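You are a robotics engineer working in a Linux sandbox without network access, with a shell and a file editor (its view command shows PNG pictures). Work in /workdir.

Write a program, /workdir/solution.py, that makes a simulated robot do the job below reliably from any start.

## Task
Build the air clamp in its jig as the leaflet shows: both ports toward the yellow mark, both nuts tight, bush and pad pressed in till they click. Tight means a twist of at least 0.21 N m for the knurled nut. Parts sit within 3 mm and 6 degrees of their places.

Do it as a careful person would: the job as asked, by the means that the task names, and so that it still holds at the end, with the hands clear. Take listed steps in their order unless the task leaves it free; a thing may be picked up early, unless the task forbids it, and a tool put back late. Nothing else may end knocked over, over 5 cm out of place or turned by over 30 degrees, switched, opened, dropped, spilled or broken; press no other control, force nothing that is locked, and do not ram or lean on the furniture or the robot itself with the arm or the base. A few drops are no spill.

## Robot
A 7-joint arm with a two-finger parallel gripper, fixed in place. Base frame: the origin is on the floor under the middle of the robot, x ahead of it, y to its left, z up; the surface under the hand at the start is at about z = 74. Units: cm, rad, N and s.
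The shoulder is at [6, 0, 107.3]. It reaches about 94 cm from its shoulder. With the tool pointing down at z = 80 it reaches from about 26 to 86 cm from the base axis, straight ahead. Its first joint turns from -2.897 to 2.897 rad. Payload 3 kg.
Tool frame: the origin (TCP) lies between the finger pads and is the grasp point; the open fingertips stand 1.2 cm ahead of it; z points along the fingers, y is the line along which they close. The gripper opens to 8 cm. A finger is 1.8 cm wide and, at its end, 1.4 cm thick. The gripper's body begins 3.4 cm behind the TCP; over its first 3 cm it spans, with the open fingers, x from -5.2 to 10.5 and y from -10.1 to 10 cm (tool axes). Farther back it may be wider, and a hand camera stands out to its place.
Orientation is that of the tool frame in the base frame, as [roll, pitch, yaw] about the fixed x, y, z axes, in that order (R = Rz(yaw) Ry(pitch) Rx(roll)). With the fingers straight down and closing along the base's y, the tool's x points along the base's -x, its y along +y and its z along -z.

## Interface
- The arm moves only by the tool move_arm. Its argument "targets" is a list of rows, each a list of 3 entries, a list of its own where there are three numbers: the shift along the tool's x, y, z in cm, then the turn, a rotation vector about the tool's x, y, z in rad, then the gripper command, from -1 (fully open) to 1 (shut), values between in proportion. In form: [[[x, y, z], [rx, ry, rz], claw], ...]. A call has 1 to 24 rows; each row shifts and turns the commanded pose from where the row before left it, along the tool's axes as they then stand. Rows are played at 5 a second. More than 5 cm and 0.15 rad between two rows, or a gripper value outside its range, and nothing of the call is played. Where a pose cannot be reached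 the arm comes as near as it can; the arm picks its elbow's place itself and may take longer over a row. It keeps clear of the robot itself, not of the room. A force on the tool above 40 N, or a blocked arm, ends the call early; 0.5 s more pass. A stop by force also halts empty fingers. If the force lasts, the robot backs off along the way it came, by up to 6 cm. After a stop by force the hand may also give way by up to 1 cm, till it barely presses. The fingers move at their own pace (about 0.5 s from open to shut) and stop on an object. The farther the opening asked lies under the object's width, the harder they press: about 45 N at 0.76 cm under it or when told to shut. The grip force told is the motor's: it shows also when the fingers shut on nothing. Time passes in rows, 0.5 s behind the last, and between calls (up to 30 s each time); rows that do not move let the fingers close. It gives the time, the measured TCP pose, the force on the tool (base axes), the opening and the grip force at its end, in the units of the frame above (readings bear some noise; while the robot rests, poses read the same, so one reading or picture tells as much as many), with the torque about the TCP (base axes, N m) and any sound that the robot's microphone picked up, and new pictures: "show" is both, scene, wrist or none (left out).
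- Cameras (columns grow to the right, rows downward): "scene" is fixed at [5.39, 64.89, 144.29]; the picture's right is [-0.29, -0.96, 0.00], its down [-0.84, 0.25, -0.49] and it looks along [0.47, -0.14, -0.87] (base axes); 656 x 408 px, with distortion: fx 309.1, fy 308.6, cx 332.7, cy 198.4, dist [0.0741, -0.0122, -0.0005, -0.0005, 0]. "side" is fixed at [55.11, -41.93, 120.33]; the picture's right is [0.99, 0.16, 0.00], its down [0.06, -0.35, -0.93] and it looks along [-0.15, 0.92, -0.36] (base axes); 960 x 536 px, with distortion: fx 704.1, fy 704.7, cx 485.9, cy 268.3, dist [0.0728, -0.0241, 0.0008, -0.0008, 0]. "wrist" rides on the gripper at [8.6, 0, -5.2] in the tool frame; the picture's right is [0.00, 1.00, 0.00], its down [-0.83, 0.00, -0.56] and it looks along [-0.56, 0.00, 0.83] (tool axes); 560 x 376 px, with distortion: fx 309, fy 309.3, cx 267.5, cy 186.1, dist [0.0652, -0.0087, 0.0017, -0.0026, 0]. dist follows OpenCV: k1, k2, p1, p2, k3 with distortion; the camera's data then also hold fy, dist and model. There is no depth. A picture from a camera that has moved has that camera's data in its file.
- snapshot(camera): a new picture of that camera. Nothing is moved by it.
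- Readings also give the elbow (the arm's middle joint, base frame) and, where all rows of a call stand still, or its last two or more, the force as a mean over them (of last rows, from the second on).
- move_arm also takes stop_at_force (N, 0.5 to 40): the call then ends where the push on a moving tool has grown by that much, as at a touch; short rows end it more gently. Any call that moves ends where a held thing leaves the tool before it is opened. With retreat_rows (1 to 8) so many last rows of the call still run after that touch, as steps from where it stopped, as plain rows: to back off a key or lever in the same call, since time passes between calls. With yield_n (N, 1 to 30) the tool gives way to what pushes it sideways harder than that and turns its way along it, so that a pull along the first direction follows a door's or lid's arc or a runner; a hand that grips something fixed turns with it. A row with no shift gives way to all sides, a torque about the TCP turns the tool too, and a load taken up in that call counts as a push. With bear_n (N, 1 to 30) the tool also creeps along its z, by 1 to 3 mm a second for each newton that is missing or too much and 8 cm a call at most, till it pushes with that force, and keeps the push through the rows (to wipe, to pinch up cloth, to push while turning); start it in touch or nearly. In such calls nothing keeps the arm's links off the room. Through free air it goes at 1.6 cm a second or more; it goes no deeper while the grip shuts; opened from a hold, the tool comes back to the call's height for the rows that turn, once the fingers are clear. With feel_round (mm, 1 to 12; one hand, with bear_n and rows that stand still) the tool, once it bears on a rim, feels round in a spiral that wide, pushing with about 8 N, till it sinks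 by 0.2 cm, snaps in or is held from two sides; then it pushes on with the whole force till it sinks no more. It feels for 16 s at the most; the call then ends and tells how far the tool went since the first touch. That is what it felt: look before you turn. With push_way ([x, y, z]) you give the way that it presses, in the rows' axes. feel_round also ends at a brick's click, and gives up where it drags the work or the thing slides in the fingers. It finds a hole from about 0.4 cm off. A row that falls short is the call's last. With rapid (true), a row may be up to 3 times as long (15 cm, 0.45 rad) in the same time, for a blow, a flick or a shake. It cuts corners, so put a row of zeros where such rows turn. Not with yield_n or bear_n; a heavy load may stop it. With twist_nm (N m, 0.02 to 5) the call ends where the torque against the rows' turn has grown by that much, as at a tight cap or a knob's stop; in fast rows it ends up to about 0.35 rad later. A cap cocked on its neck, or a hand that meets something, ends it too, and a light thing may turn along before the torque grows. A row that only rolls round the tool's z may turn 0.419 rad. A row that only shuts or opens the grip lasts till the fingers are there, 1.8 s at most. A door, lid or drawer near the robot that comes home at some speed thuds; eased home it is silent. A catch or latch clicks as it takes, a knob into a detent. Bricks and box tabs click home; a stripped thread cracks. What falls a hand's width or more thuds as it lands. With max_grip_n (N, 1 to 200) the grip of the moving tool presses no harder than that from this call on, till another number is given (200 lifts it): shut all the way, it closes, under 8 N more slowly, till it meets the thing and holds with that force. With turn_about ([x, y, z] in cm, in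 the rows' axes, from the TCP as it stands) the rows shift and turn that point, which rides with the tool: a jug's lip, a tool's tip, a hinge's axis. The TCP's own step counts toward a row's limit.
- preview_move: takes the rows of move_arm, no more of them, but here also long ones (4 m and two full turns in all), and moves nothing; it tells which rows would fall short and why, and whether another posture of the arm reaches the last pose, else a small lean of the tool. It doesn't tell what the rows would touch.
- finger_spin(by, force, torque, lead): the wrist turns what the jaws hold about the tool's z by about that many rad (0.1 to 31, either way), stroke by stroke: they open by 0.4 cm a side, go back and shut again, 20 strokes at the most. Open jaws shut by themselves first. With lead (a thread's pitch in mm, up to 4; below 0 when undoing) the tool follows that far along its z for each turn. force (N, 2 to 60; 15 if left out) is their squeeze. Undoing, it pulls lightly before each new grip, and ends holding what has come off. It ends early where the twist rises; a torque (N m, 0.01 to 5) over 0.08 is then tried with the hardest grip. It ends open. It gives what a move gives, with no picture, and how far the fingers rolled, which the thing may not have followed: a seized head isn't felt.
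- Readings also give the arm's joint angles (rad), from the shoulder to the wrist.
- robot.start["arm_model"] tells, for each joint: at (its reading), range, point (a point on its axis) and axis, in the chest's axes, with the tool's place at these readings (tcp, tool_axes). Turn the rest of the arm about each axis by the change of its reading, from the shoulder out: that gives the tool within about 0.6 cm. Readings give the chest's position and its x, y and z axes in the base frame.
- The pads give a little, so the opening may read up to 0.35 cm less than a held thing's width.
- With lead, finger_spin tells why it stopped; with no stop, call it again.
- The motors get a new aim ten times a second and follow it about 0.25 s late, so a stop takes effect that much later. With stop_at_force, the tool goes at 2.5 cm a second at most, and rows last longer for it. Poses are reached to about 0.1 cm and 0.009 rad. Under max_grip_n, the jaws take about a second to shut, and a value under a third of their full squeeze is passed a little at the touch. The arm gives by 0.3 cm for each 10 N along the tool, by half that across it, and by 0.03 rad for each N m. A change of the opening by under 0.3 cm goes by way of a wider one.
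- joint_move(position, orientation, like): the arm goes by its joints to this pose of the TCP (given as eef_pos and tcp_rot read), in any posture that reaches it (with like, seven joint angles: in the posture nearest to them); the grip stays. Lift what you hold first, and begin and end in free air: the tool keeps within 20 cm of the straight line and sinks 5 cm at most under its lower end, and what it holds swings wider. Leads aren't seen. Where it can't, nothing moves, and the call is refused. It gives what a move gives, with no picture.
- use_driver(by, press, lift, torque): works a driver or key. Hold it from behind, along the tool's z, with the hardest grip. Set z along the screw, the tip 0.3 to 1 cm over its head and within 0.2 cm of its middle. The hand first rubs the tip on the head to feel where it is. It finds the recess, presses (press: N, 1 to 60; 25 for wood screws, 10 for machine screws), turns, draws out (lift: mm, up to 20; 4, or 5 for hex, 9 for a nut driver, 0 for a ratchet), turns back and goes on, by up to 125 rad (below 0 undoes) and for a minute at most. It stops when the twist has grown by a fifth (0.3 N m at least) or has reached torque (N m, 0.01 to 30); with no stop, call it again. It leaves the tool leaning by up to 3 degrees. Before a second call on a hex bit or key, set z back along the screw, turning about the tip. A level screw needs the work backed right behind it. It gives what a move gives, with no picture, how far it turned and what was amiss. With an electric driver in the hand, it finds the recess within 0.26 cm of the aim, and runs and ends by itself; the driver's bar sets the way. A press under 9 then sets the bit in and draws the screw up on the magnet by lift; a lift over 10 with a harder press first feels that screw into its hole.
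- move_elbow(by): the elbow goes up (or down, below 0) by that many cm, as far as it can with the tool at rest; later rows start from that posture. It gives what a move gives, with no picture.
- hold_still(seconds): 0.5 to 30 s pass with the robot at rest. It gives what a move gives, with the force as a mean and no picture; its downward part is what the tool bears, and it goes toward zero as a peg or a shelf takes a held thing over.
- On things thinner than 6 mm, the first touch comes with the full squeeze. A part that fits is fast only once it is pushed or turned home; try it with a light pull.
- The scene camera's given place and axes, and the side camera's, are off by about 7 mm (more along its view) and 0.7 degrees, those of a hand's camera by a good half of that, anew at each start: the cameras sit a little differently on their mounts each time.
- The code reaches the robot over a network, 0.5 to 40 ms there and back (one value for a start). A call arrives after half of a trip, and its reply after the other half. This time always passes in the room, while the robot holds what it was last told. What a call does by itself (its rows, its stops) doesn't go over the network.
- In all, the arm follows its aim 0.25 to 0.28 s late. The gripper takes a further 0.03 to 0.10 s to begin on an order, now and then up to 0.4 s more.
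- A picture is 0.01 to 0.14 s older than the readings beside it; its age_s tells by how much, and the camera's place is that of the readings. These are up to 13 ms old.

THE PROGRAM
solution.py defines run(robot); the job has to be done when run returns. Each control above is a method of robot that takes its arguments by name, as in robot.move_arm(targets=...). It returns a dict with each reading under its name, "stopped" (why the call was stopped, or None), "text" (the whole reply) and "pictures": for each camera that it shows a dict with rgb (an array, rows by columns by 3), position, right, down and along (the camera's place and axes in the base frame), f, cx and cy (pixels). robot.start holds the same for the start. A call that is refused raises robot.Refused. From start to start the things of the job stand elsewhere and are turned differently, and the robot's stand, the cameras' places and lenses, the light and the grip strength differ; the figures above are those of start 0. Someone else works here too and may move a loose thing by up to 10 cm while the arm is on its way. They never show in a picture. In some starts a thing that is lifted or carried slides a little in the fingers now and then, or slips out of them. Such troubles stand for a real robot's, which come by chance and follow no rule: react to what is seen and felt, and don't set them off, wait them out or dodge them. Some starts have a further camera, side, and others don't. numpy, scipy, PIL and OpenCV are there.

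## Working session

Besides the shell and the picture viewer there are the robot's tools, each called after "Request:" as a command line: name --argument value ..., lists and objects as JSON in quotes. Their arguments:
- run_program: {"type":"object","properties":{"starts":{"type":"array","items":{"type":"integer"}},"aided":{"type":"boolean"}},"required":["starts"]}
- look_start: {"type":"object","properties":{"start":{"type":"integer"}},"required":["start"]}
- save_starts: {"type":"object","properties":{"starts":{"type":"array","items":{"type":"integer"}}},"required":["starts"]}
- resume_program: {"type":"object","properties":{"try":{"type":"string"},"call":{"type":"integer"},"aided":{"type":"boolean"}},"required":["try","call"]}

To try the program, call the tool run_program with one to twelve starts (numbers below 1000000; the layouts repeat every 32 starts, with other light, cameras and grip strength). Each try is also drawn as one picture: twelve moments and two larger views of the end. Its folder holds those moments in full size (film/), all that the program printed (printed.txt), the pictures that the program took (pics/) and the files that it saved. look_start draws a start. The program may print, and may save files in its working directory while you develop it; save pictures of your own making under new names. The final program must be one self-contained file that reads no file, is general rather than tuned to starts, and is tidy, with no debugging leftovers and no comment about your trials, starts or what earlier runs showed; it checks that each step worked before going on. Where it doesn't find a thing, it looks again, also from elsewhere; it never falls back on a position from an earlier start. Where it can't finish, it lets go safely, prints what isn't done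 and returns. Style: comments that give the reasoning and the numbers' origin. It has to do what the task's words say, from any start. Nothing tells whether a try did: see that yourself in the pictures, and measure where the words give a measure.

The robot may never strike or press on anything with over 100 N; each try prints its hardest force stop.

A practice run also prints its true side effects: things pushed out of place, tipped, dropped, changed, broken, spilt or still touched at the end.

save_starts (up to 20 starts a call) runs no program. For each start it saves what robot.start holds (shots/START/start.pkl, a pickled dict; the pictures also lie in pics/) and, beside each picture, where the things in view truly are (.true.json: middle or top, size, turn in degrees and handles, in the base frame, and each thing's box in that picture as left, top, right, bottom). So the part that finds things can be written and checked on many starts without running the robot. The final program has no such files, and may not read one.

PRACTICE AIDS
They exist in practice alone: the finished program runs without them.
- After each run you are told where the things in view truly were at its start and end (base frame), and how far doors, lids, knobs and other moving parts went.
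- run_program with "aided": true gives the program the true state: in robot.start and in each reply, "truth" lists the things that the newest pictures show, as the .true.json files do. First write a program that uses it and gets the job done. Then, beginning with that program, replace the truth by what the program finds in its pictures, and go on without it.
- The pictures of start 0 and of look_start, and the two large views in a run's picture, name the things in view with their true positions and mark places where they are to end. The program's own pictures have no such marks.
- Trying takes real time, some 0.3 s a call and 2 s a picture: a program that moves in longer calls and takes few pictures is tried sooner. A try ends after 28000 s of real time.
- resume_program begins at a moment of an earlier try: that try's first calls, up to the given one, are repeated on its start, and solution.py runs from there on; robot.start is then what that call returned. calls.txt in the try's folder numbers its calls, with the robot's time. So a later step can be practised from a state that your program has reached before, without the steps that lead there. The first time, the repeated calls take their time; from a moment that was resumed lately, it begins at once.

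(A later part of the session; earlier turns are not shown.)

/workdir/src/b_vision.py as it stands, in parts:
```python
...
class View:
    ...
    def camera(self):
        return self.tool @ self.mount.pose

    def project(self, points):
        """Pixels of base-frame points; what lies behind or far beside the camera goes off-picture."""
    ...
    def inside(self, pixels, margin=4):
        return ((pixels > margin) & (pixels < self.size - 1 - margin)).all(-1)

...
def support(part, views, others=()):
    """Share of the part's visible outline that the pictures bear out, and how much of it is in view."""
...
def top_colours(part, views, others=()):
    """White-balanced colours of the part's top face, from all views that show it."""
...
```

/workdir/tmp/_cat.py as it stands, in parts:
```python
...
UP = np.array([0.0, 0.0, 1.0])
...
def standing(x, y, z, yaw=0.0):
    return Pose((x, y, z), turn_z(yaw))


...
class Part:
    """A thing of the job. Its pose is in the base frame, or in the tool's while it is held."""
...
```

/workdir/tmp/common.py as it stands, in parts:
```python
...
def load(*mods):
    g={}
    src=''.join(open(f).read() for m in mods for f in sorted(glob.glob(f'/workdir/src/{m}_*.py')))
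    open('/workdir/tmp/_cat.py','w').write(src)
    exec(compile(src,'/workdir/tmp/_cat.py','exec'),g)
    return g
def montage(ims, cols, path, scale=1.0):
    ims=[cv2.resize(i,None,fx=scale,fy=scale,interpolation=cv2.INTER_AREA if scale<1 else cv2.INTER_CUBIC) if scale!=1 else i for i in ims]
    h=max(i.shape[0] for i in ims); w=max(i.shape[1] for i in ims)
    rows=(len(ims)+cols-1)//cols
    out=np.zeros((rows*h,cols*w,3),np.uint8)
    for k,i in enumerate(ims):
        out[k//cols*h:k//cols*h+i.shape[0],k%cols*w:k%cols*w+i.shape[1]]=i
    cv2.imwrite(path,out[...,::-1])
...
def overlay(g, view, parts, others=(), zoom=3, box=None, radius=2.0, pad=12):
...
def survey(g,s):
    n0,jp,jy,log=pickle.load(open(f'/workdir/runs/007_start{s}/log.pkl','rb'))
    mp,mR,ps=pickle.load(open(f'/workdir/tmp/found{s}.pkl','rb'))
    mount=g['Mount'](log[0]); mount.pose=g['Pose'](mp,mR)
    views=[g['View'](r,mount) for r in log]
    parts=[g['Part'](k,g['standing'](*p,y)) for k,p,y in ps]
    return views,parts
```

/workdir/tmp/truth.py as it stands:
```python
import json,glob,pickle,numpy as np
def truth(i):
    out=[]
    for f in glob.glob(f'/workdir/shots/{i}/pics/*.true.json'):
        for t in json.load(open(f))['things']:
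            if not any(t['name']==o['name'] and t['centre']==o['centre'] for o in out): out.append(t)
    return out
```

```bash
cd /workdir && cat src/e_plan.py src/f_job.py src/z_dev.py
```

```text
# --------------------------------------------------------------------------------------- grips

LEANS = (0.0, -0.15, 0.15, -0.3, 0.3, -0.45, -0.6)
TIGHT = 0.25                    # least clearance that is accepted


class Grip:
    """How a kind of part is held: across `width`, the fingertips `tips` above its underside.

    A round part is gripped on its axis from any side. A block is gripped at one of its `spots`
    along its length, with the hand at one of `turns` to it. `play` is the gap at each open finger.
    """

    def __init__(self, width, tips, play=0.6, leans=LEANS, spots=(0.0,), turns=None):
        self.width, self.tips, self.play = width, tips, play
        self.leans, self.spots, self.turns = leans, spots, turns

    def tool(self, pose, spot, heading, lean):
        """A leaning finger reaches lowest with one corner, so the grip moves toward that corner."""
        R = tool_axes(heading, lean)
        anchor = np.array([PAD_HALF * np.clip(lean / 0.785, -1, 1), 0.0, TIP])
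        rise = (PAD_HALF - abs(anchor[0])) * np.sin(abs(lean)) - 0.12 * np.sin(2 * abs(lean))   # it is cut off
        return Pose(pose.apply((spot, 0.0, self.tips + rise)) - R @ anchor, R)

    def ways(self, pose):
        """Each way to hold the part: what stays the same while it is carried, the tool, a cost."""
        for lean in self.leans:
            for spot in self.spots:
                if self.turns is None:
                    for heading in pose.yaw + np.arange(36) * np.pi / 18:
                        yield lean, self.tool(pose, spot, heading, lean), 0.8 * abs(lean)
                for turn, cost in self.turns or ():
                    yield ((lean, spot, turn), self.tool(pose, spot, pose.yaw + turn, lean),
                           cost + 0.8 * abs(lean))


GRIPS = {
    # The body cannot be reached between the tie rods, so the block is lifted by one of them;
    # closing along the line of the rods lets the pads, not friction, bear its overhang.
    "rear block": Grip(0.76, 10.4, 0.8, LEANS[:5], (-TIE, TIE),
                       [(side + off, abs(off)) for side in (-np.pi / 2, np.pi / 2) for off in (0, -0.4, 0.4)]),
    # 3 cm off the middle the fingers miss the port and the hand's body misses the piston rod.
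    "front block": Grip(4.96, 0.8, 0.6, LEANS, (-3.1, 3.1), [(0.0, 0.0), (np.pi, 0.0)]),
    "ring": Grip(3.0, 0.12, 0.5, LEANS + (-0.85,)),
    "barrel": Grip(4.66, 6.3),
    "piston": Grip(1.16, 9.8, 0.8),
    "spacer": Grip(2.4, 0.9),
    "bush": Grip(2.64, 1.5),
    "washer": Grip(2.3, -0.15, 0.5, LEANS[:5]),
    "nut": Grip(2.96, 0.75, 0.5),
    "pad": Grip(2.6, 0.6),
}


def reachable(tool):
    """Within the arm's stretch, off the robot's own body, and with the wrist joints mid-range."""
    outward, sideways, _ = turn_z(bearing(tool.p)).T @ tool.R[:, 2]
    return (stretch(tool) < 71.0 and apart(wrist_point(tool), SHOULDER) > 22.0 and outward > -0.35
            and abs(sideways) < 0.36 and HEADING_RANGE[0] <= twist_of(tool) <= HEADING_RANGE[1])


def worth(gap):
    """Half a cm of clearance covers the errors; more is welcome but counts for little."""
    return np.interp(gap, (0.0, 0.5, 2.0), (0.0, 0.6, 0.85))


def grip_options(part, pose, play, spheres, bench_z):
    """For the part standing at `pose`: the best tool pose for each way of holding it, with a merit."""
    grip, own, options = GRIPS[part.kind], part.spheres(pose), {}
    spheres = spheres[np.hypot(*(spheres[:, :2] - pose.p[:2]).T) < 48.0]
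    for key, tool, cost in grip.ways(pose):
        cost += 0.03 * abs(twist_of(tool) - sum(HEADING_RANGE) / 2)
        if not reachable(tool) or (key in options and options[key][0] >= worth(np.inf) - cost):
            continue
        gap = clearance(tool, grip.width + 2 * play, spheres, bench_z, own)
        merit = worth(gap) - cost
        if gap > TIGHT and (key not in options or merit > options[key][0]):
            options[key] = merit, tool
    return options


def pairings(take, put):
    """The ways of holding that suit both ends of a carry, best first: (merit, take pose, put pose)."""
    pairs = [(min(take[key][0], put[key][0]) + 0.2 * max(take[key][0], put[key][0]), take[key][1], put[key][1])
             for key in take if key in put]
    return sorted(pairs, key=lambda pair: -pair[0])


# ----------------------------------------------------------------------------------------- job

KINDS = ["rear block", "front block", "barrel", "piston", "ring", "ring", "spacer", "bush", "nut", "nut",
         "pad", "holder"]
CLEAR_Z = 30.0                  # over the bench: the fingers then pass over leaflet and cabinet


class Job:
    def __init__(self, robot):
        self.robot, self.arm = robot, Arm(robot)
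        self.bench_z, self.room, self.jig, self.held = BENCH_Z, None, None, None
        self.parts = []

    # ---- looking

    def look(self):
        return self.arm.view(self.held)

    def look_from(self, tool):
        self.arm.play(self.arm.swing(tool), look=True)
        return self.look()

    def over(self, direction, radius, height):
        """Tipped back by 0.3 rad, the camera looks nearly straight down."""
        place = SHOULDER * (1, 1, 0) + polar(direction, radius) + UP * (self.bench_z + height)
        return Pose(place, tool_axes(direction, -0.3))

    def aimed_at(self, point, twist, lean, distance):
        R = tool_axes(bearing(point) + twist, lean)
        camera = Pose(R=R) @ self.arm.mount.pose
        return Pose(point - distance * camera.R[:, 2] - camera.p, R)

    def survey(self):
        arm = self.arm
        arm.play(arm.line(Pose([*arm.tool.p[:2], self.bench_z + 36], arm.tool.R)))
        start = bearing(arm.tool.p)
        for turn in (0.0, 0.5, -0.5, 1.0, -1.0, 1.5, -1.5):
            self.jig = find_jig(self.look_from(self.over(start + turn, 52, 36)), self.bench_z)
            if self.jig:
                break
        else:
            raise Trouble("the jig was not found")
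        middle = self.jig.pose.p
        views = [self.look_from(self.over(bearing(middle) + turn, radius, 33)) for turn, radius in
                 ((-0.5, 46), (0, 44), (0.5, 46), (0.45, 66), (0.15, 66), (-0.15, 66), (-0.45, 66))]
        close = [self.look_from(self.aimed_at(middle + UP, *how)) for how in
                 ((-1.3, 0.0, 29), (0, -0.35, 26), (1.5, -0.1, 28), (3.0, -0.5, 26), (2.6, 0.05, 30))]
        fit([self.jig], close, freedom=(1, 1, 0.1, 0, 0, 0.2), search=16, radii=(4, 3, 3, 2, 1.5),
            mount_freedom=(0.4,) * 3 + (0.012,) * 3)
        views += close
        self.parts, plan = [self.jig], Plan(middle, 50.0, 0.15)
        for attempt in range(3):
            self.parts += find_parts(self.missing(), views, plan, self.bench_z, self.parts)
            fit(self.parts, views, self.parts, freedom=(1, 1, 0.05, 0, 0, 0.2), search=0, radii=(2, 2, 1.5, 1.5),
                mount_freedom=(0.2,) * 3 + (0.006,) * 3)
            self.parts = [part for part in self.parts if part is self.jig or support(part, views, self.parts)[0] > 0.62]
            if not self.missing():
                break
        else:
            raise Trouble("not found: " + ", ".join(self.missing()))
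        self.bench_z = float(np.median([part.pose.p[2] for part in self.parts]))
        for part in self.parts:
            part.pose.p[2] = self.bench_z
        self.jig.fitted = True
        self.room = Room(views, self.jig)
        holder = self.one("holder")
        self.parts += [Part("washer", holder.pose @ standing(x, 0, 1.8)) for x in (-2.2, 2.2)]

    def missing(self):
        kinds = list(KINDS)
        for part in self.parts:
            if part.kind in kinds:
                kinds.remove(part.kind)
        return kinds

    def one(self, kind):
        return next(part for part in self.parts if part.kind == kind)

    # ---- moving

    def obstacles(self, without=None):
        return np.vstack([self.room.spheres] + [part.spheres() for part in self.parts
                                                if part is not without and not part.held])

    def travel(self, goal, opening=None):
        """Up, round and down to the goal, no higher than hand and load need to pass everything."""
        arm, spheres = self.arm, self.obstacles()

        def free(tool):
            gap = clearance(tool, 8.0, spheres, self.bench_z)
            if self.held:
                shape = self.held.shape
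                body = np.c_[shape.low, shape.high].reshape(1, 6)
                gap = min(gap, box_gap(body, spheres_in(tool @ self.held.pose, spheres, 20.0)))
            return gap > 1.8

        z = max(arm.aim.p[2], goal.p[2])
        while True:
            start, end = (Pose([*pose.p[:2], z], pose.R) for pose in (arm.aim, goal))
            across = arm.swing(end, start)
            if z >= self.bench_z + CLEAR_Z or all(map(free, across)):
                break
            z += 2.0
        stopped = arm.play(arm.line(start, 2.5), rest=1)
        if opening:                                  # only now: lower down the fingers may lack the room
            arm.set_opening(opening)
        stopped = stopped or arm.play(across + [end] + arm.line(goal, 2.5, end), look=True)
        if stopped:
            raise Trouble("stopped on the way: " + stopped)

    # ---- taking

    def plan(self, parts, seat):
        """The part and the tool poses for taking it and for putting it at `seat`."""
        choices = []
        for part in parts:
            spheres = self.obstacles(part)
            take = grip_options(part, part.pose, GRIPS[part.kind].play, spheres, self.bench_z)
            put = grip_options(part, seat, 0.25, spheres, self.bench_z)
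            choices += [(*pair, part) for pair in pairings(take, put)[:1]]
        if not choices:
            raise Trouble("no way to carry the " + parts[0].kind)
        _, take, put, part = max(choices, key=lambda choice: choice[0])
        return part, take, put

    def pick(self, part, tool):
        arm, grip = self.arm, GRIPS[part.kind]
        offset = part.pose.inverse() @ tool
        self.travel(tool.shifted(UP * 7.0), grip.width + 2 * grip.play)
        views = [self.look()]
        fit([part], views, self.parts, search=10)
        if support(part, views, self.parts)[0] < 0.4:
            raise Trouble("the " + part.kind + " is not where it was")
        if arm.feel(part.pose @ offset, 8.0, look=True):
            raise Trouble("touched something")
        views.append(self.look())
        fit([part], views, self.parts, search=0)
        arm.trim(lambda: (part.pose @ offset).p - arm.tool.p, 0.1)
        arm.claw = 1.0
        arm.play([], rest=3)
        if not -0.45 < arm.opening - grip.width < 0.2:
            raise Trouble("missed the " + part.kind)
        part.pose, part.held, self.held = arm.tool.inverse() @ part.pose, True, part
        arm.play(arm.line(arm.aim.shifted(UP * 3.0), 1.0), look=True)
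        self.measure_held(self.look())

    def measure_held(self, view):
        """One picture tells little of depth, so the part's height in the grip is kept unless it has slid."""
        part, before = self.held, self.held.pose
        fit([part], [view], self.parts, (0.2, 0.2, 0.3, 0.05, 0.05, 0.02), search=14)
        if abs(before.local(part.pose.p)[2]) < 0.25:
            part.pose = before
            fit([part], [view], self.parts, (0.1, 0.1, 0, 0.01, 0.01, 0.01), search=8)
        view.carried = [Part(part.kind, part.world(view.tool))]
        return support(part, [view], self.parts)[0]

    def tool_for(self, pose, planned):
        """The tool pose near the planned one that brings the held part to this pose."""
        part = self.held
        if GRIPS[part.kind].turns is None:           # a round part may be turned any way
            axis = (planned @ part.pose).R[:, 2]
            pose = Pose(pose.p, rotation(np.cross(axis, UP)) @ (planned @ part.pose).R)
        return pose @ part.pose.inverse()

    # ---- fitting

    def line_up(self, seat, put, entry, mates):
        """Holds the part 4 mm over `entry`, upright on the axis of `seat()`."""
        arm, views = self.arm, []
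        for gap in (3.0, 0.4):
            goal = self.tool_for(Pose([*seat().p[:2], entry + gap], seat().R), put)
            if not views:
                self.travel(goal)
            elif arm.feel(goal, 6.0, look=True):
                raise Trouble("touched something")
            views.append(self.look())
            self.measure_held(views[-1])
            for mate in mates:
                fit([mate], views, self.parts, (0.1, 0.1, 0, 0, 0, 0.01), search=0, radii=(3, 2, 1.5))
        arm.trim(lambda: (seat().p - self.held.world(arm.tool).p) * (1, 1, 0), 0.04)

    def height(self):
        return self.held.world(self.arm.tool).p[2]

    def lower(self, z, force=6.0, speed=1.2):
        """Lowers the held part by feel until its underside is at z; True if it touched before."""
        return self.arm.feel(self.arm.aim.shifted(UP * (z - self.height())), force, speed, rest=2)

    def let_go(self, seat, play=0.3, rise=5.0):
        arm, part = self.arm, self.held
        arm.set_opening(GRIPS[part.kind].width + 2 * play)
        arm.play([], rest=2)
        part.pose, part.held, part.fitted, self.held = seat, False, True, None
        arm.feel(arm.aim.shifted(UP * rise), 10.0, look=True)
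        view = self.look()
        fit([part], [view], self.parts, (0.1, 0.1, 0.05, 0, 0, 0.02), search=0, radii=(3, 2, 1.5))
        return support(part, [view], self.parts)

    def install(self, kind, seat, entry, mates, stop=None):
        loose = [part for part in self.parts if part.kind == kind and not part.fitted]
        end = seat() if stop is None else Pose([*seat().p[:2], stop], seat().R)
        part, take, put = self.plan(loose, end)
        self.pick(part, take)
        self.line_up(seat, put, entry, mates)
        self.lower(end.p[2] - (0.3 if stop is None else 0.0))
        return part

    def build(self):
        jig = self.jig

        def top(part):
            return part.pose.p[2] + part.shape.high[2]

        def on(part, z, x=0.0):
            return lambda: standing(*part.pose.apply((x, 0, z)), jig.pose.yaw)

        seat = on(jig, PLATE)
        rear = self.install("rear block", seat, top(jig), [])
        self.let_go(seat())
        seat = on(rear, 2.5)
        ring = self.install("ring", seat, rear.pose.p[2] + 3.2, [rear])
        self.let_go(seat(), 0.2)
        seat = on(rear, 2.0)
        barrel = self.install("barrel", seat, top(ring), [rear])
        self.let_go(seat())
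        seat = on(barrel, 1.3)
        piston = self.install("piston", seat, top(barrel), [barrel])
        self.let_go(seat())
        for kind, z in (("spacer", 1.55), ("ring", 3.55)):
            seat = on(piston, z)
            self.install(kind, seat, top(piston), [piston], top(piston) - PALM - TIP - GRIPS[kind].tips + 0.6)
            self.let_go(seat())
        seat = on(rear, 9.4)
        front = self.install("front block", seat, top(piston), [rear])
        self.lower(self.height() - 1.0)
        self.let_go(Pose([*seat().p[:2], self.height()], seat().R))
        seat = on(piston, top(front) - 1.4 - piston.pose.p[2])
        bush = self.install("bush", seat, top(piston), [piston])
        self.lower(seat().p[2] - 0.3, 30.0, 0.6)
        self.let_go(Pose([*seat().p[:2], self.height()], seat().R))


def run(robot):
    job = Job(robot)
    try:
        job.survey()
        job.build()
    except Trouble as trouble:
        print("Not done:", trouble)


# ---- development logging (not part of the final program)
import pickle as _pk, traceback as _tb, time as _time
np.set_printoptions(precision=2, suppress=True, linewidth=250)
_LOG = []; _VIEWS = []; _N = [0]; _JOB = []
def _log(*a):
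    _LOG.append(' '.join(str(x) for x in a))
def _pp(pose):
    J = _JOB[0].jig
    q = (standing(*J.pose.p[:2], 0, J.pose.yaw).inverse() @ pose) if J else pose
    return '(%.2f %.2f %.2f | yaw %.1f tilt %.1f %.1f)' % (*q.p, np.degrees(q.yaw), *np.degrees(q.R[:2, 2]))
class _Robot:
    def __init__(self, robot):
        self._r = robot; self.start = robot.start; self.Refused = robot.Refused
    def __getattr__(self, name):
        f = getattr(self._r, name)
        def call(**k):
            r = f(**k); _N[0] += 1
            o = {a: b for a, b in k.items() if a not in ('targets',)}
            if 'eef_pos' in r:
                t = tool_pose(r); snd = [l for l in r['text'].split('\n') if any(w in l.lower() for w in ('sound', 'click', 'thud', 'hear', 'felt', 'roll'))]
                _log('   #%d t%.0f %s %d %s -> %s F%s M%s op %.2f %s %s' % (_N[0], r['t'], name, len(k.get('targets', ())), o or '', _pp(t)[1:].split('|')[0], np.array(r['ft_force']).round(0), np.array(r['moment']), r['opening'], r['stopped'] or '', snd or ''))
                if name != 'move_arm' or 'feel_round' in k: _log('      ', r['text'].replace('\n', ' | ')[:700])
            else:
                _log('   #%d %s' % (_N[0], name), r['text'][:300])
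            return r
        return call
def _wrap(name):
    f = getattr(Job, name)
    def w(self, *a, **k):
        _log('>', name, *[x.kind if isinstance(x, Part) else ('%.2f' % x if isinstance(x, float) else x) for x in a if isinstance(x, (Part, str, float))])
        r = f(self, *a, **k)
        h = self.held
        _log('<', name, ('held ' + _pp(h.world(self.arm.tool))) if h else '', np.round(r, 2) if isinstance(r, float) or (isinstance(r, tuple) and isinstance(r[0], float)) else (r if isinstance(r, bool) else ''))
        return r
    setattr(Job, name, w)
for _n in DEV_WRAP if 'DEV_WRAP' in globals() else [n for n in vars(Job) if not n.startswith('_') and callable(getattr(Job, n)) and n not in ('look', 'look_from', 'over', 'aimed_at', 'missing', 'one', 'obstacles', 'tool_for', 'height', 'measure_held', 'travel', 'loose', 'top', 'on')]:
    _wrap(_n)
_fit = fit
def fit(parts, views, others=(), *a, **k):
    before = [p.pose for p in parts]
    _fit(parts, views, others, *a, **k)
    if _JOB and _JOB[0].room is not None and len(parts) == 1 and any(parts[0] is p for p in _JOB[0].parts) or (parts and parts[0].kind.endswith('tip')):
        p = parts[0]; sc = support(p, views[-1:], others)
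        _log('      fit v%d/%d %s %s d%s sup %.2f/%.2f' % (views[-1].n, len(views), p.kind, _pp(p.world(views[-1].tool)), p.pose.p - before[0].p, *sc), ('hand %s' % p.pose.p) if p.held else '')
        _VIEWS[views[-1].n]['fits'].append((p.kind, p.held, p.pose.p, p.pose.R))
_look = Job.look
def _lk(self):
    v = _look(self); v.n = len(_VIEWS)
    r = {k: x for k, x in self.arm.reading.items() if k != 'truth'}
    _VIEWS.append(dict(reading=r, call=_N[0], fits=[], parts=[(p.kind, p.held, p.pose.p, p.pose.R) for p in self.parts]))
    return v
Job.look = _lk
_init = Job.__init__
def _in(self, robot):
    _JOB[:] = [self]; _init(self, robot)
Job.__init__ = _in
_run = run
def run(robot):
    t0 = _time.process_time()
    try:
        _run(_Robot(robot))
    except Exception:
        _log(_tb.format_exc()); print(_tb.format_exc()[-400:])
    j = _JOB[0]
    _log('cpu %.0f calls %d views %d' % (_time.process_time() - t0, _N[0], len(_VIEWS)))
    open('log.txt', 'w').write('\n'.join(_LOG) + '\n')
    _pk.dump(dict(views=_VIEWS, mount=(j.arm.mount.pose.p, j.arm.mount.pose.R), jig=(j.jig.pose.p, j.jig.pose.yaw) if j.jig else None), open('log.pkl', 'wb'))
```

```bash
cd /workdir && ls runs start0/pics && cat tmp/lg.sh tmp/show.py tmp/common.py && ls runs/011_start35 && cat runs/011_start35/printed.txt | tail -20
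```

```text
runs:
003_start0
004_start0
005_start0
006_start0
007_start32
007_start33
007_start34
007_start35
007_start36
007_start37
007_start38
007_start39
007_start40
007_start41
007_start42
007_start43
008_start32
008_start35
009_start32
009_start35
010_start32
010_start35
011_start32
011_start35

start0/pics:
000_scene.json
000_scene.png
000_side.json
000_side.png
000_wrist.json
000_wrist.png
#!/bin/sh
# lg.sh RUN from-pattern [to-pattern]
f=$(ls /workdir/runs/$1*/log.txt)
sed -n "/$2/,/${3:-^cpu}/p" $f | grep -v '^[<>] plan\|^< install\|^< line_up\|^< pick\|^> lower' | sed "s/move_arm //; s/{'show': 'wrist'}/L/; s/, 'show': 'wrist'}/ L/; s/{'stop_at_force': /saf/; s/the force on the tool changed by as much as was asked.*/TOUCH/; s/   */ /g; s/\[ /[/g; s/0\.\([0-9][0-9]\)/.\1/g" | cut -c1-${W:-170}
"""show.py RUNDIR zoom v1 v2 ... : overlays of the fits made in these views"""
from common import *
g=load('a','b','c'); globals().update(g)
def opened(run):
    D=pickle.load(open(glob.glob(f'/workdir/runs/{run}*/log.pkl')[0],'rb'))
    mount=Mount(D['views'][0]['reading']); mount.pose=Pose(*D['mount'])
    def mk(k,h,p,R):
        q=Part(k,Pose(p,R)); q.held=h; return q
    def get(n):
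        e=D['views'][n]; parts=[mk(*x) for x in e['parts']]; fits={}
        for x in e['fits']: fits[x[0],x[1]]=mk(*x)
        fits=list(fits.values())
        held=[f for f in fits if f.held] or [p for p in parts if p.held]
        v=View(e['reading'],mount,held[0] if held else None); v.n=n
        others=[p for p in parts if not any(f.kind==p.kind and f.held==p.held and np.linalg.norm(f.pose.p-p.pose.p)<2 for f in fits)]+fits
        return v,fits,others
    return D,get
if __name__=='__main__':
    D,get=opened(sys.argv[1]); ims=[]; size=int(sys.argv[2])
    for n in sys.argv[3:]:
        full=n.endswith('f'); n=int(n.rstrip('f')); v,fits,others=get(n)
        if full or not fits: im=overlay(g,v,others,others,zoom=size/376,box=(0,0,560,376))
        else:
            px=np.vstack([Match(f,v,others,2).pixels if Match(f,v,others,2).count else np.array([[280,188]]) for f in fits[:1]])
            c=(px.min(0)+px.max(0))/2; r=min(187,max(30,(px.max(0)-px.min(0)).max()/2+22)); c=np.clip(c,r,(560-r,376-r))
            im=overlay(g,v,fits,others,zoom=size/(2*r),box=tuple(np.r_[c-r,c+r].astype(int)))
        cv2.putText(im,str(n),(4,18),0,0.6,(255,255,0),2); ims.append(im)
    montage(ims,max(1,1700//max(i.shape[1] for i in ims)),'/workdir/tmp/o.png')
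import sys, pickle, glob, json, time
sys.path.insert(0,'/workdir/tmp')
import numpy as np, cv2
np.set_printoptions(precision=2, suppress=True, linewidth=200)
def load(*mods):
    g={}
    src=''.join(open(f).read() for m in mods for f in sorted(glob.glob(f'/workdir/src/{m}_*.py')))
    open('/workdir/tmp/_cat.py','w').write(src)
    exec(compile(src,'/workdir/tmp/_cat.py','exec'),g)
    return g
def montage(ims, cols, path, scale=1.0):
    ims=[cv2.resize(i,None,fx=scale,fy=scale,interpolation=cv2.INTER_AREA if scale<1 else cv2.INTER_CUBIC) if scale!=1 else i for i in ims]
    h=max(i.shape[0] for i in ims); w=max(i.shape[1] for i in ims)
    rows=(len(ims)+cols-1)//cols
    out=np.zeros((rows*h,cols*w,3),np.uint8)
    for k,i in enumerate(ims):
        out[k//cols*h:k//cols*h+i.shape[0],k%cols*w:k%cols*w+i.shape[1]]=i
    cv2.imwrite(path,out[...,::-1])
from truth import truth
NAMES={'rear end block':'rear block','front end block':'front block','buffer ring':'ring','cylinder barrel':'barrel','piston rod':'piston','stroke spacer':'spacer','flat washer':'washer','rod bush':'bush','pressure pad':'pad','knurled nut':'nut'}
def true_parts(i):
    out=[]
    for t in truth(i%32):
        k=NAMES.get(t['name'])
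        if not k: continue
        c=np.array(t['centre'],float); yaw=np.radians(t['yaw'])
        if 'block' in k: c[:2]-=0.85*np.array([np.cos(yaw-np.pi/2),np.sin(yaw-np.pi/2)])
        c[2]=t['foot_top_z'][0]
        out.append((k,c,yaw))
    return out
def overlay(g, view, parts, others=(), zoom=3, box=None, radius=2.0, pad=12):
    im=np.clip(view.image*170,0,255).astype(np.uint8)
    ms=[g['Match'](p,view,others,radius) for p in parts]; ms=[m for m in ms if m.count]
    if box is None:
        if not ms: return np.zeros((10,10,3),np.uint8)
        px=np.vstack([m.pixels for m in ms]); box=(*np.maximum(px.min(0)-pad,0).astype(int),*(px.max(0)+pad).astype(int))
    x0,y0,x1,y1=box
    im=cv2.resize(im[y0:y1,x0:x1],None,fx=zoom,fy=zoom,interpolation=cv2.INTER_CUBIC)
    for m in ms:
        for p,f,o in zip(m.pixels,m.found,m.offset):
            c=(0,255,0) if f and abs(o)<1 else (255,0,255) if f else (255,0,0)
            q=((p-(x0,y0)+0.5)*zoom-0.5)
            cv2.circle(im,tuple(int(round(x)) for x in q),1,c,-1)
    return im
def survey(g,s):
    n0,jp,jy,log=pickle.load(open(f'/workdir/runs/007_start{s}/log.pkl','rb'))
    mp,mR,ps=pickle.load(open(f'/workdir/tmp/found{s}.pkl','rb'))
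    mount=g['Mount'](log[0]); mount.pose=g['Pose'](mp,mR)
    views=[g['View'](r,mount) for r in log]
    parts=[g['Part'](k,g['standing'](*p,y)) for k,p,y in ps]
    return views,parts
calls.txt
film
film.png
log.pkl
log.txt
pics
printed.txt
solution.py
```

View /workdir/start0/pics/000_side.png

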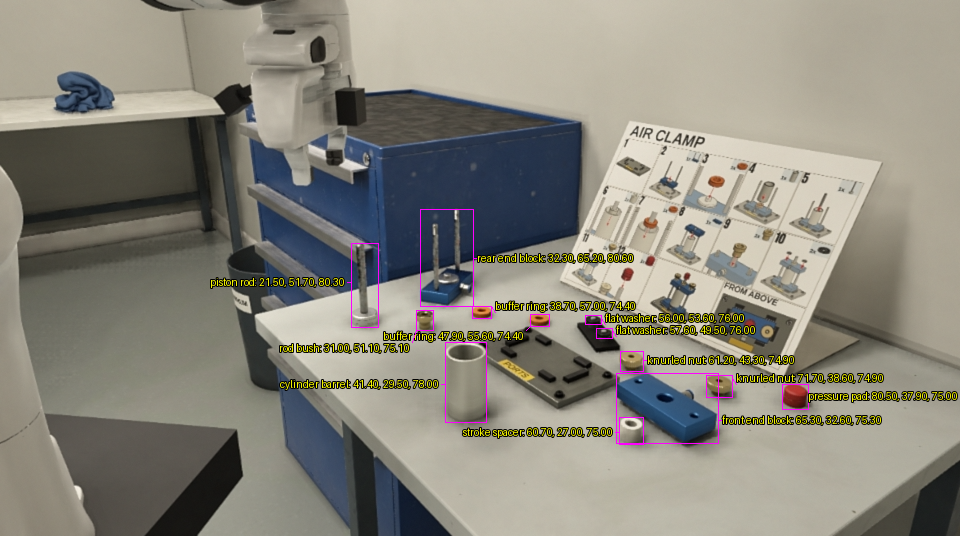

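```bash
cd /workdir && sed -i 's/s\/0\\.\\(\[0-9\]\[0-9\]\\)\/.\\1\/g/s\/\\b0\\.\\([0-9][0-9]\\)\/.\\1\/g/' tmp/lg.sh && cat tmp/lg.sh && tmp/lg.sh 011_start35 'install bush' ; echo; tmp/lg.sh 011_start32 'install ring'; cat runs/011_start35/calls.txt | tail -5
```

```text
#!/bin/sh
# lg.sh RUN from-pattern [to-pattern]
f=$(ls /workdir/runs/$1*/log.txt)
sed -n "/$2/,/${3:-^cpu}/p" $f | grep -v '^[<>] plan\|^< install\|^< line_up\|^< pick\|^> lower' | sed "s/move_arm //; s/{'show': 'wrist'}/L/; s/, 'show': 'wrist'}/ L/; s/{'stop_at_force': /saf/; s/the force on the tool changed by as much as was asked.*/TOUCH/; s/   */ /g; s/\[ /[/g; s/\b0\.\([0-9][0-9]\)/.\1/g" | cut -c1-${W:-170}
> install bush 90.99
> pick bush
 #123 t309 2 -> 3.27 -.03 93.49 F[-0. 0. -1.] M[-.03 -.01 -.01] op 5.61 
 #124 t314 24 -> -17.86 -19.18 93.48 F[1. -0. 1.] M[-.01 .02 .01] op 3.79 
 #125 t317 11 L -> -18.88 -21.48 83.61 F[1. -1. -1.] M[0. 0. .03] op 3.79 
 fit v57/1 bush (-18.89 -21.45 74.02 | yaw 44.6 tilt 0.0 0.0) d[.06 -.03 0. ] sup .78/1.00 
 #126 t321 18 saf8.0 L -> -18.95 -21.49 76.71 F[-0. 0. -0.] M[0. .01 -.04] op 3.79 
 fit v58/2 bush (-18.92 -21.44 74.02 | yaw 44.5 tilt 0.0 0.0) d[-.02 .02 0. ] sup .74/1.00 
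 #127 t323 3 -> -18.95 -21.49 76.70 F[-0. 0. -0.] M[.05 .04 .02] op 2.53 
 #128 t325 7 L -> -18.99 -21.50 79.69 F[-0. -0. -0.] M[.02 .01 0. ] op 2.53 
 fit v59/1 bush (-18.95 -21.52 77.07 | yaw 44.5 tilt 0.3 -0.1) d[.04 .06 -.06] sup .77/.81 hand [.03 -.01 2.62]
 fit v59/1 bush (-19.01 -21.50 77.01 | yaw 44.5 tilt 0.1 -0.0) d[-.03 .05 0. ] sup .75/.81 hand [-.04 -.01 2.68]
> line_up 90.99
 #129 t327 8 -> -18.96 -21.43 96.67 F[0. -0. -0.] M[0. .03 .01] op 2.53 
 #130 t330 15 L -> -.05 -.06 96.58 F[1. 1. 0.] M[-.01 -.02 .02] op 2.53 
 fit v60/1 bush (-.02 -.10 93.95 | yaw 19.9 tilt -0.1 -0.0) d[.06 .01 -.05] sup .73/.81 hand [.02 -.01 2.63]
 fit v60/1 bush (-.07 -.06 93.90 | yaw 19.9 tilt -0.1 0.1) d[-0. .01 -0. ] sup .73/.81 hand [-.04 -.01 2.68]
 fit v60/1 piston (.06 .04 78.39 | yaw 0.0 tilt 0.0 0.0) d[0. .02 0. ] sup .88/.23 
 #131 t333 9 saf6.0 L -> -.04 -.03 94.03 F[0. -0. -0.] M[0. .02 0. ] op 2.53 
 fit v61/1 bush (.00 -.09 91.41 | yaw 19.9 tilt -0.2 -0.0) d[.08 .01 -.07] sup .72/.81 hand [.04 0. 2.62]
 fit v61/1 bush (-.07 -.04 91.35 | yaw 19.9 tilt -0.0 0.1) d[-0. .01 0. ] sup .69/.81 hand [-.05 .01 2.68]
 fit v61/2 piston (.05 .04 78.39 | yaw 0.0 tilt 0.0 0.0) d[-.01 0. 0. ] sup .78/.13 
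 #132 t334 3 -> .07 .06 94.02 F[0. 1. -0.] M[.01 -.03 -.02] op 2.53 
 #133 t339 24 saf6.0} -> .11 .03 88.50 F[-0. -1. -0.] M[0. 0. .03] op 2.53 
 #134 t341 4 saf6.0} -> .12 .03 88.28 F[0. -0. -0.] M[-.01 -.04 .03] op 2.53 stopped in row 4: TOUCH
< lower held (.10 .02 85.60 | yaw 19.9 tilt -0.0 0.1) True
 #135 t342 5 saf30.0} -> .12 .04 88.28 F[-3. -1. 8.] M[-.02 .02 0. ] op 2.53 
< lower held (.09 .03 85.60 | yaw 19.9 tilt -0.1 0.1) False
> let_go
 #136 t344 2 -> .12 .03 88.28 F[-0. -0. -1.] M[-.03 -.02 -.01] op 3.25 
 #137 t347 14 saf10.0 L -> .21 .07 92.94 F[0. 0. 1.] M[-.02 .01 0. ] op 3.25 
 fit v62/1 bush (.14 .03 85.59 | yaw -0.0 tilt 0.0 0.0) d[.06 -.06 -.01] sup .89/.36 
< let_go [.89 .36]
< build 
cpu 19 calls 137 views 63

> install ring 78.19
> pick ring
 #28 t85 2 -> -4.48 .17 91.47 F[-0. -1. 0.] M[.01 -.02 .05] op 1.37 
 #29 t90 24 -> -14.85 2.06 91.48 F[-0. 1. -1.] M[.02 .02 .02] op 3.93 
 #30 t94 17 L -> -18.23 2.28 82.24 F[1. 0. 0.] M[.03 -.04 -.01] op 3.93 
 fit v19/1 ring (-18.43 2.67 73.96 | yaw 46.7 tilt 0.0 0.0) d[-0. -.01 0. ] sup .93/1.00 
 #31 t98 18 saf8.0 L -> -18.33 2.36 75.53 F[-1. -1. 1.] M[.01 -.03 -.02] op 3.93 stopped in row 16: the force on the tool passed its limit at 40 N (the readings are from 
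cpu 14 calls 31 views 20
133 339.3 s move_arm
134 340.6 s move_arm
135 342.1 s move_arm
136 343.7 s move_arm
137 347.0 s move_arm
```

```bash
cd /workdir && python3 - <<'E'
import pickle
D=pickle.load(open('runs/011_start35/log.pkl','rb'))
print(D['views'][-1]['reading']['text'])
print(D['views'][-1]['reading'].keys())
E
```

```text
t: 347.0
eef_pos: [50.06, 41.97, 92.94]
tcp_rot: [3.136, -0.012, -1.482]
ft_force: [0.3, 0.1, 0.6]
mean force: [-0.19, -0.15, -0.06]
moment: [-0.02, 0.01, 0.0]
opening: 3.25
grasp_force: 0.1
joint angles: [0.3, 0.398, 0.49, 1.967, -0.253, 0.848, -0.73]
elbow: [23.13, 9.22, 133.56]
joints allow a turn about the tool's z of: [2.967, -3.316]
chest position: [-0.0, 0.0, 107.3]
chest axes: [[1.0, 0.0, 0.0], [0.0, 1.0, 0.0], [0.0, 0.0, 1.0]]
dict_keys(['stopped', 'text', 't', 'eef_pos', 'tcp_rot', 'ft_force', 'mean force', 'moment', 'opening', 'grasp_force', 'joint angles', 'elbow', "joints allow a turn about the tool's z of", 'chest position', 'chest axes', 'pictures'])
```

```bash
cd /workdir/tmp && cat > t20.py <<'E'
from common import *
g=load('a','b','c'); globals().update(g)
ims=[]
for s in (33,36,40):
    views,parts=survey(g,s)
    h=[p for p in parts if p.kind=='holder'][0]
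    ws=[Part('washer',h.pose@standing(x,0,1.8)) for x in (-2.2,2.2)]
    al=parts+ws
    vs=sorted([v for v in views if v.inside(v.project(h.pose.p),30)],key=lambda v:np.linalg.norm(v.camera.p-h.pose.p))[:3]
    print(s,[np.round(support(w,views,al),2) for w in ws],[top_colours(w,views,al).mean(0) for w in ws])
    for v in vs:
        c=v.project(h.pose.p+UP).astype(int)
        ims.append(overlay(g,v,[],al,zoom=4,box=(max(c[0]-55,0),max(c[1]-40,0),c[0]+55,c[1]+40)))
montage(ims,3,'o.png')
E
python3 t20.py; cat t9.py
```

```text
33 [array([0.61, 1.  ]), array([0.64, 1.  ])] [array([0.14, 0.14, 0.13]), array([0.16, 0.15, 0.15])]
36 [array([0.66, 1.  ]), array([0.68, 1.  ])] [array([0.15, 0.15, 0.15]), array([0.17, 0.17, 0.17])]
40 [array([0.49, 1.  ]), array([0.51, 1.  ])] [array([0.14, 0.15, 0.14]), array([0.15, 0.15, 0.15])]
from common import *
g=load('a','b','c','d','e'); globals().update(g)
STEPS=[('rear block',0,1.0,0),('ring',0,3.5,0),('barrel',0,3.0,0),('piston',0,4.3,0),('spacer',0,5.85,6.3),('ring',0,7.85,5.0),('front block',0,10.4,0),('bush',0,11.6,0),('washer',-TIE,13,.25),('washer',TIE,13,.25),('nut',-TIE,13.4,0),('nut',TIE,13.4,0),('pad',0,15.7,0)]
for s in map(int,sys.argv[1:]):
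    views,parts=survey(g,s); jig=parts[0]; room=Room(views,jig)
    h=[p for p in parts if p.kind=='holder'][0]
    parts+=[Part('washer',h.pose@standing(x,0,1.8)) for x in (-2.2,2.2)]
    out=[]; t=time.time()
    for kind,x,z,up in STEPS:
        best=None
        for p in parts:
            if p.kind!=kind or p.fitted: continue
            sp=np.vstack([room.spheres]+[o.spheres() for o in parts if o is not p])
            take=grip_options(p,p.pose,GRIPS[kind].play,sp,74); put=grip_options(p,jig.pose@standing(x,0,z+up),0.25,sp,74)
            pr=pairings(take,put)
            c=(pr[0][0] if pr else -9,p,pr,len(take),len(put))
            if best is None or c[0]>best[0]: best=c
        m,p,pr,a,b=best
        out.append('%s %.1f/%.2f'%(kind[:4],m,np.arccos(-pr[0][1].R[2,2])) if pr else f'[{kind} NONE {a} {b}]')
        p.pose=jig.pose@standing(x,0,z); p.fitted=True
    print(s,'%.0fs'%(time.time()-t),' '.join(out))
```

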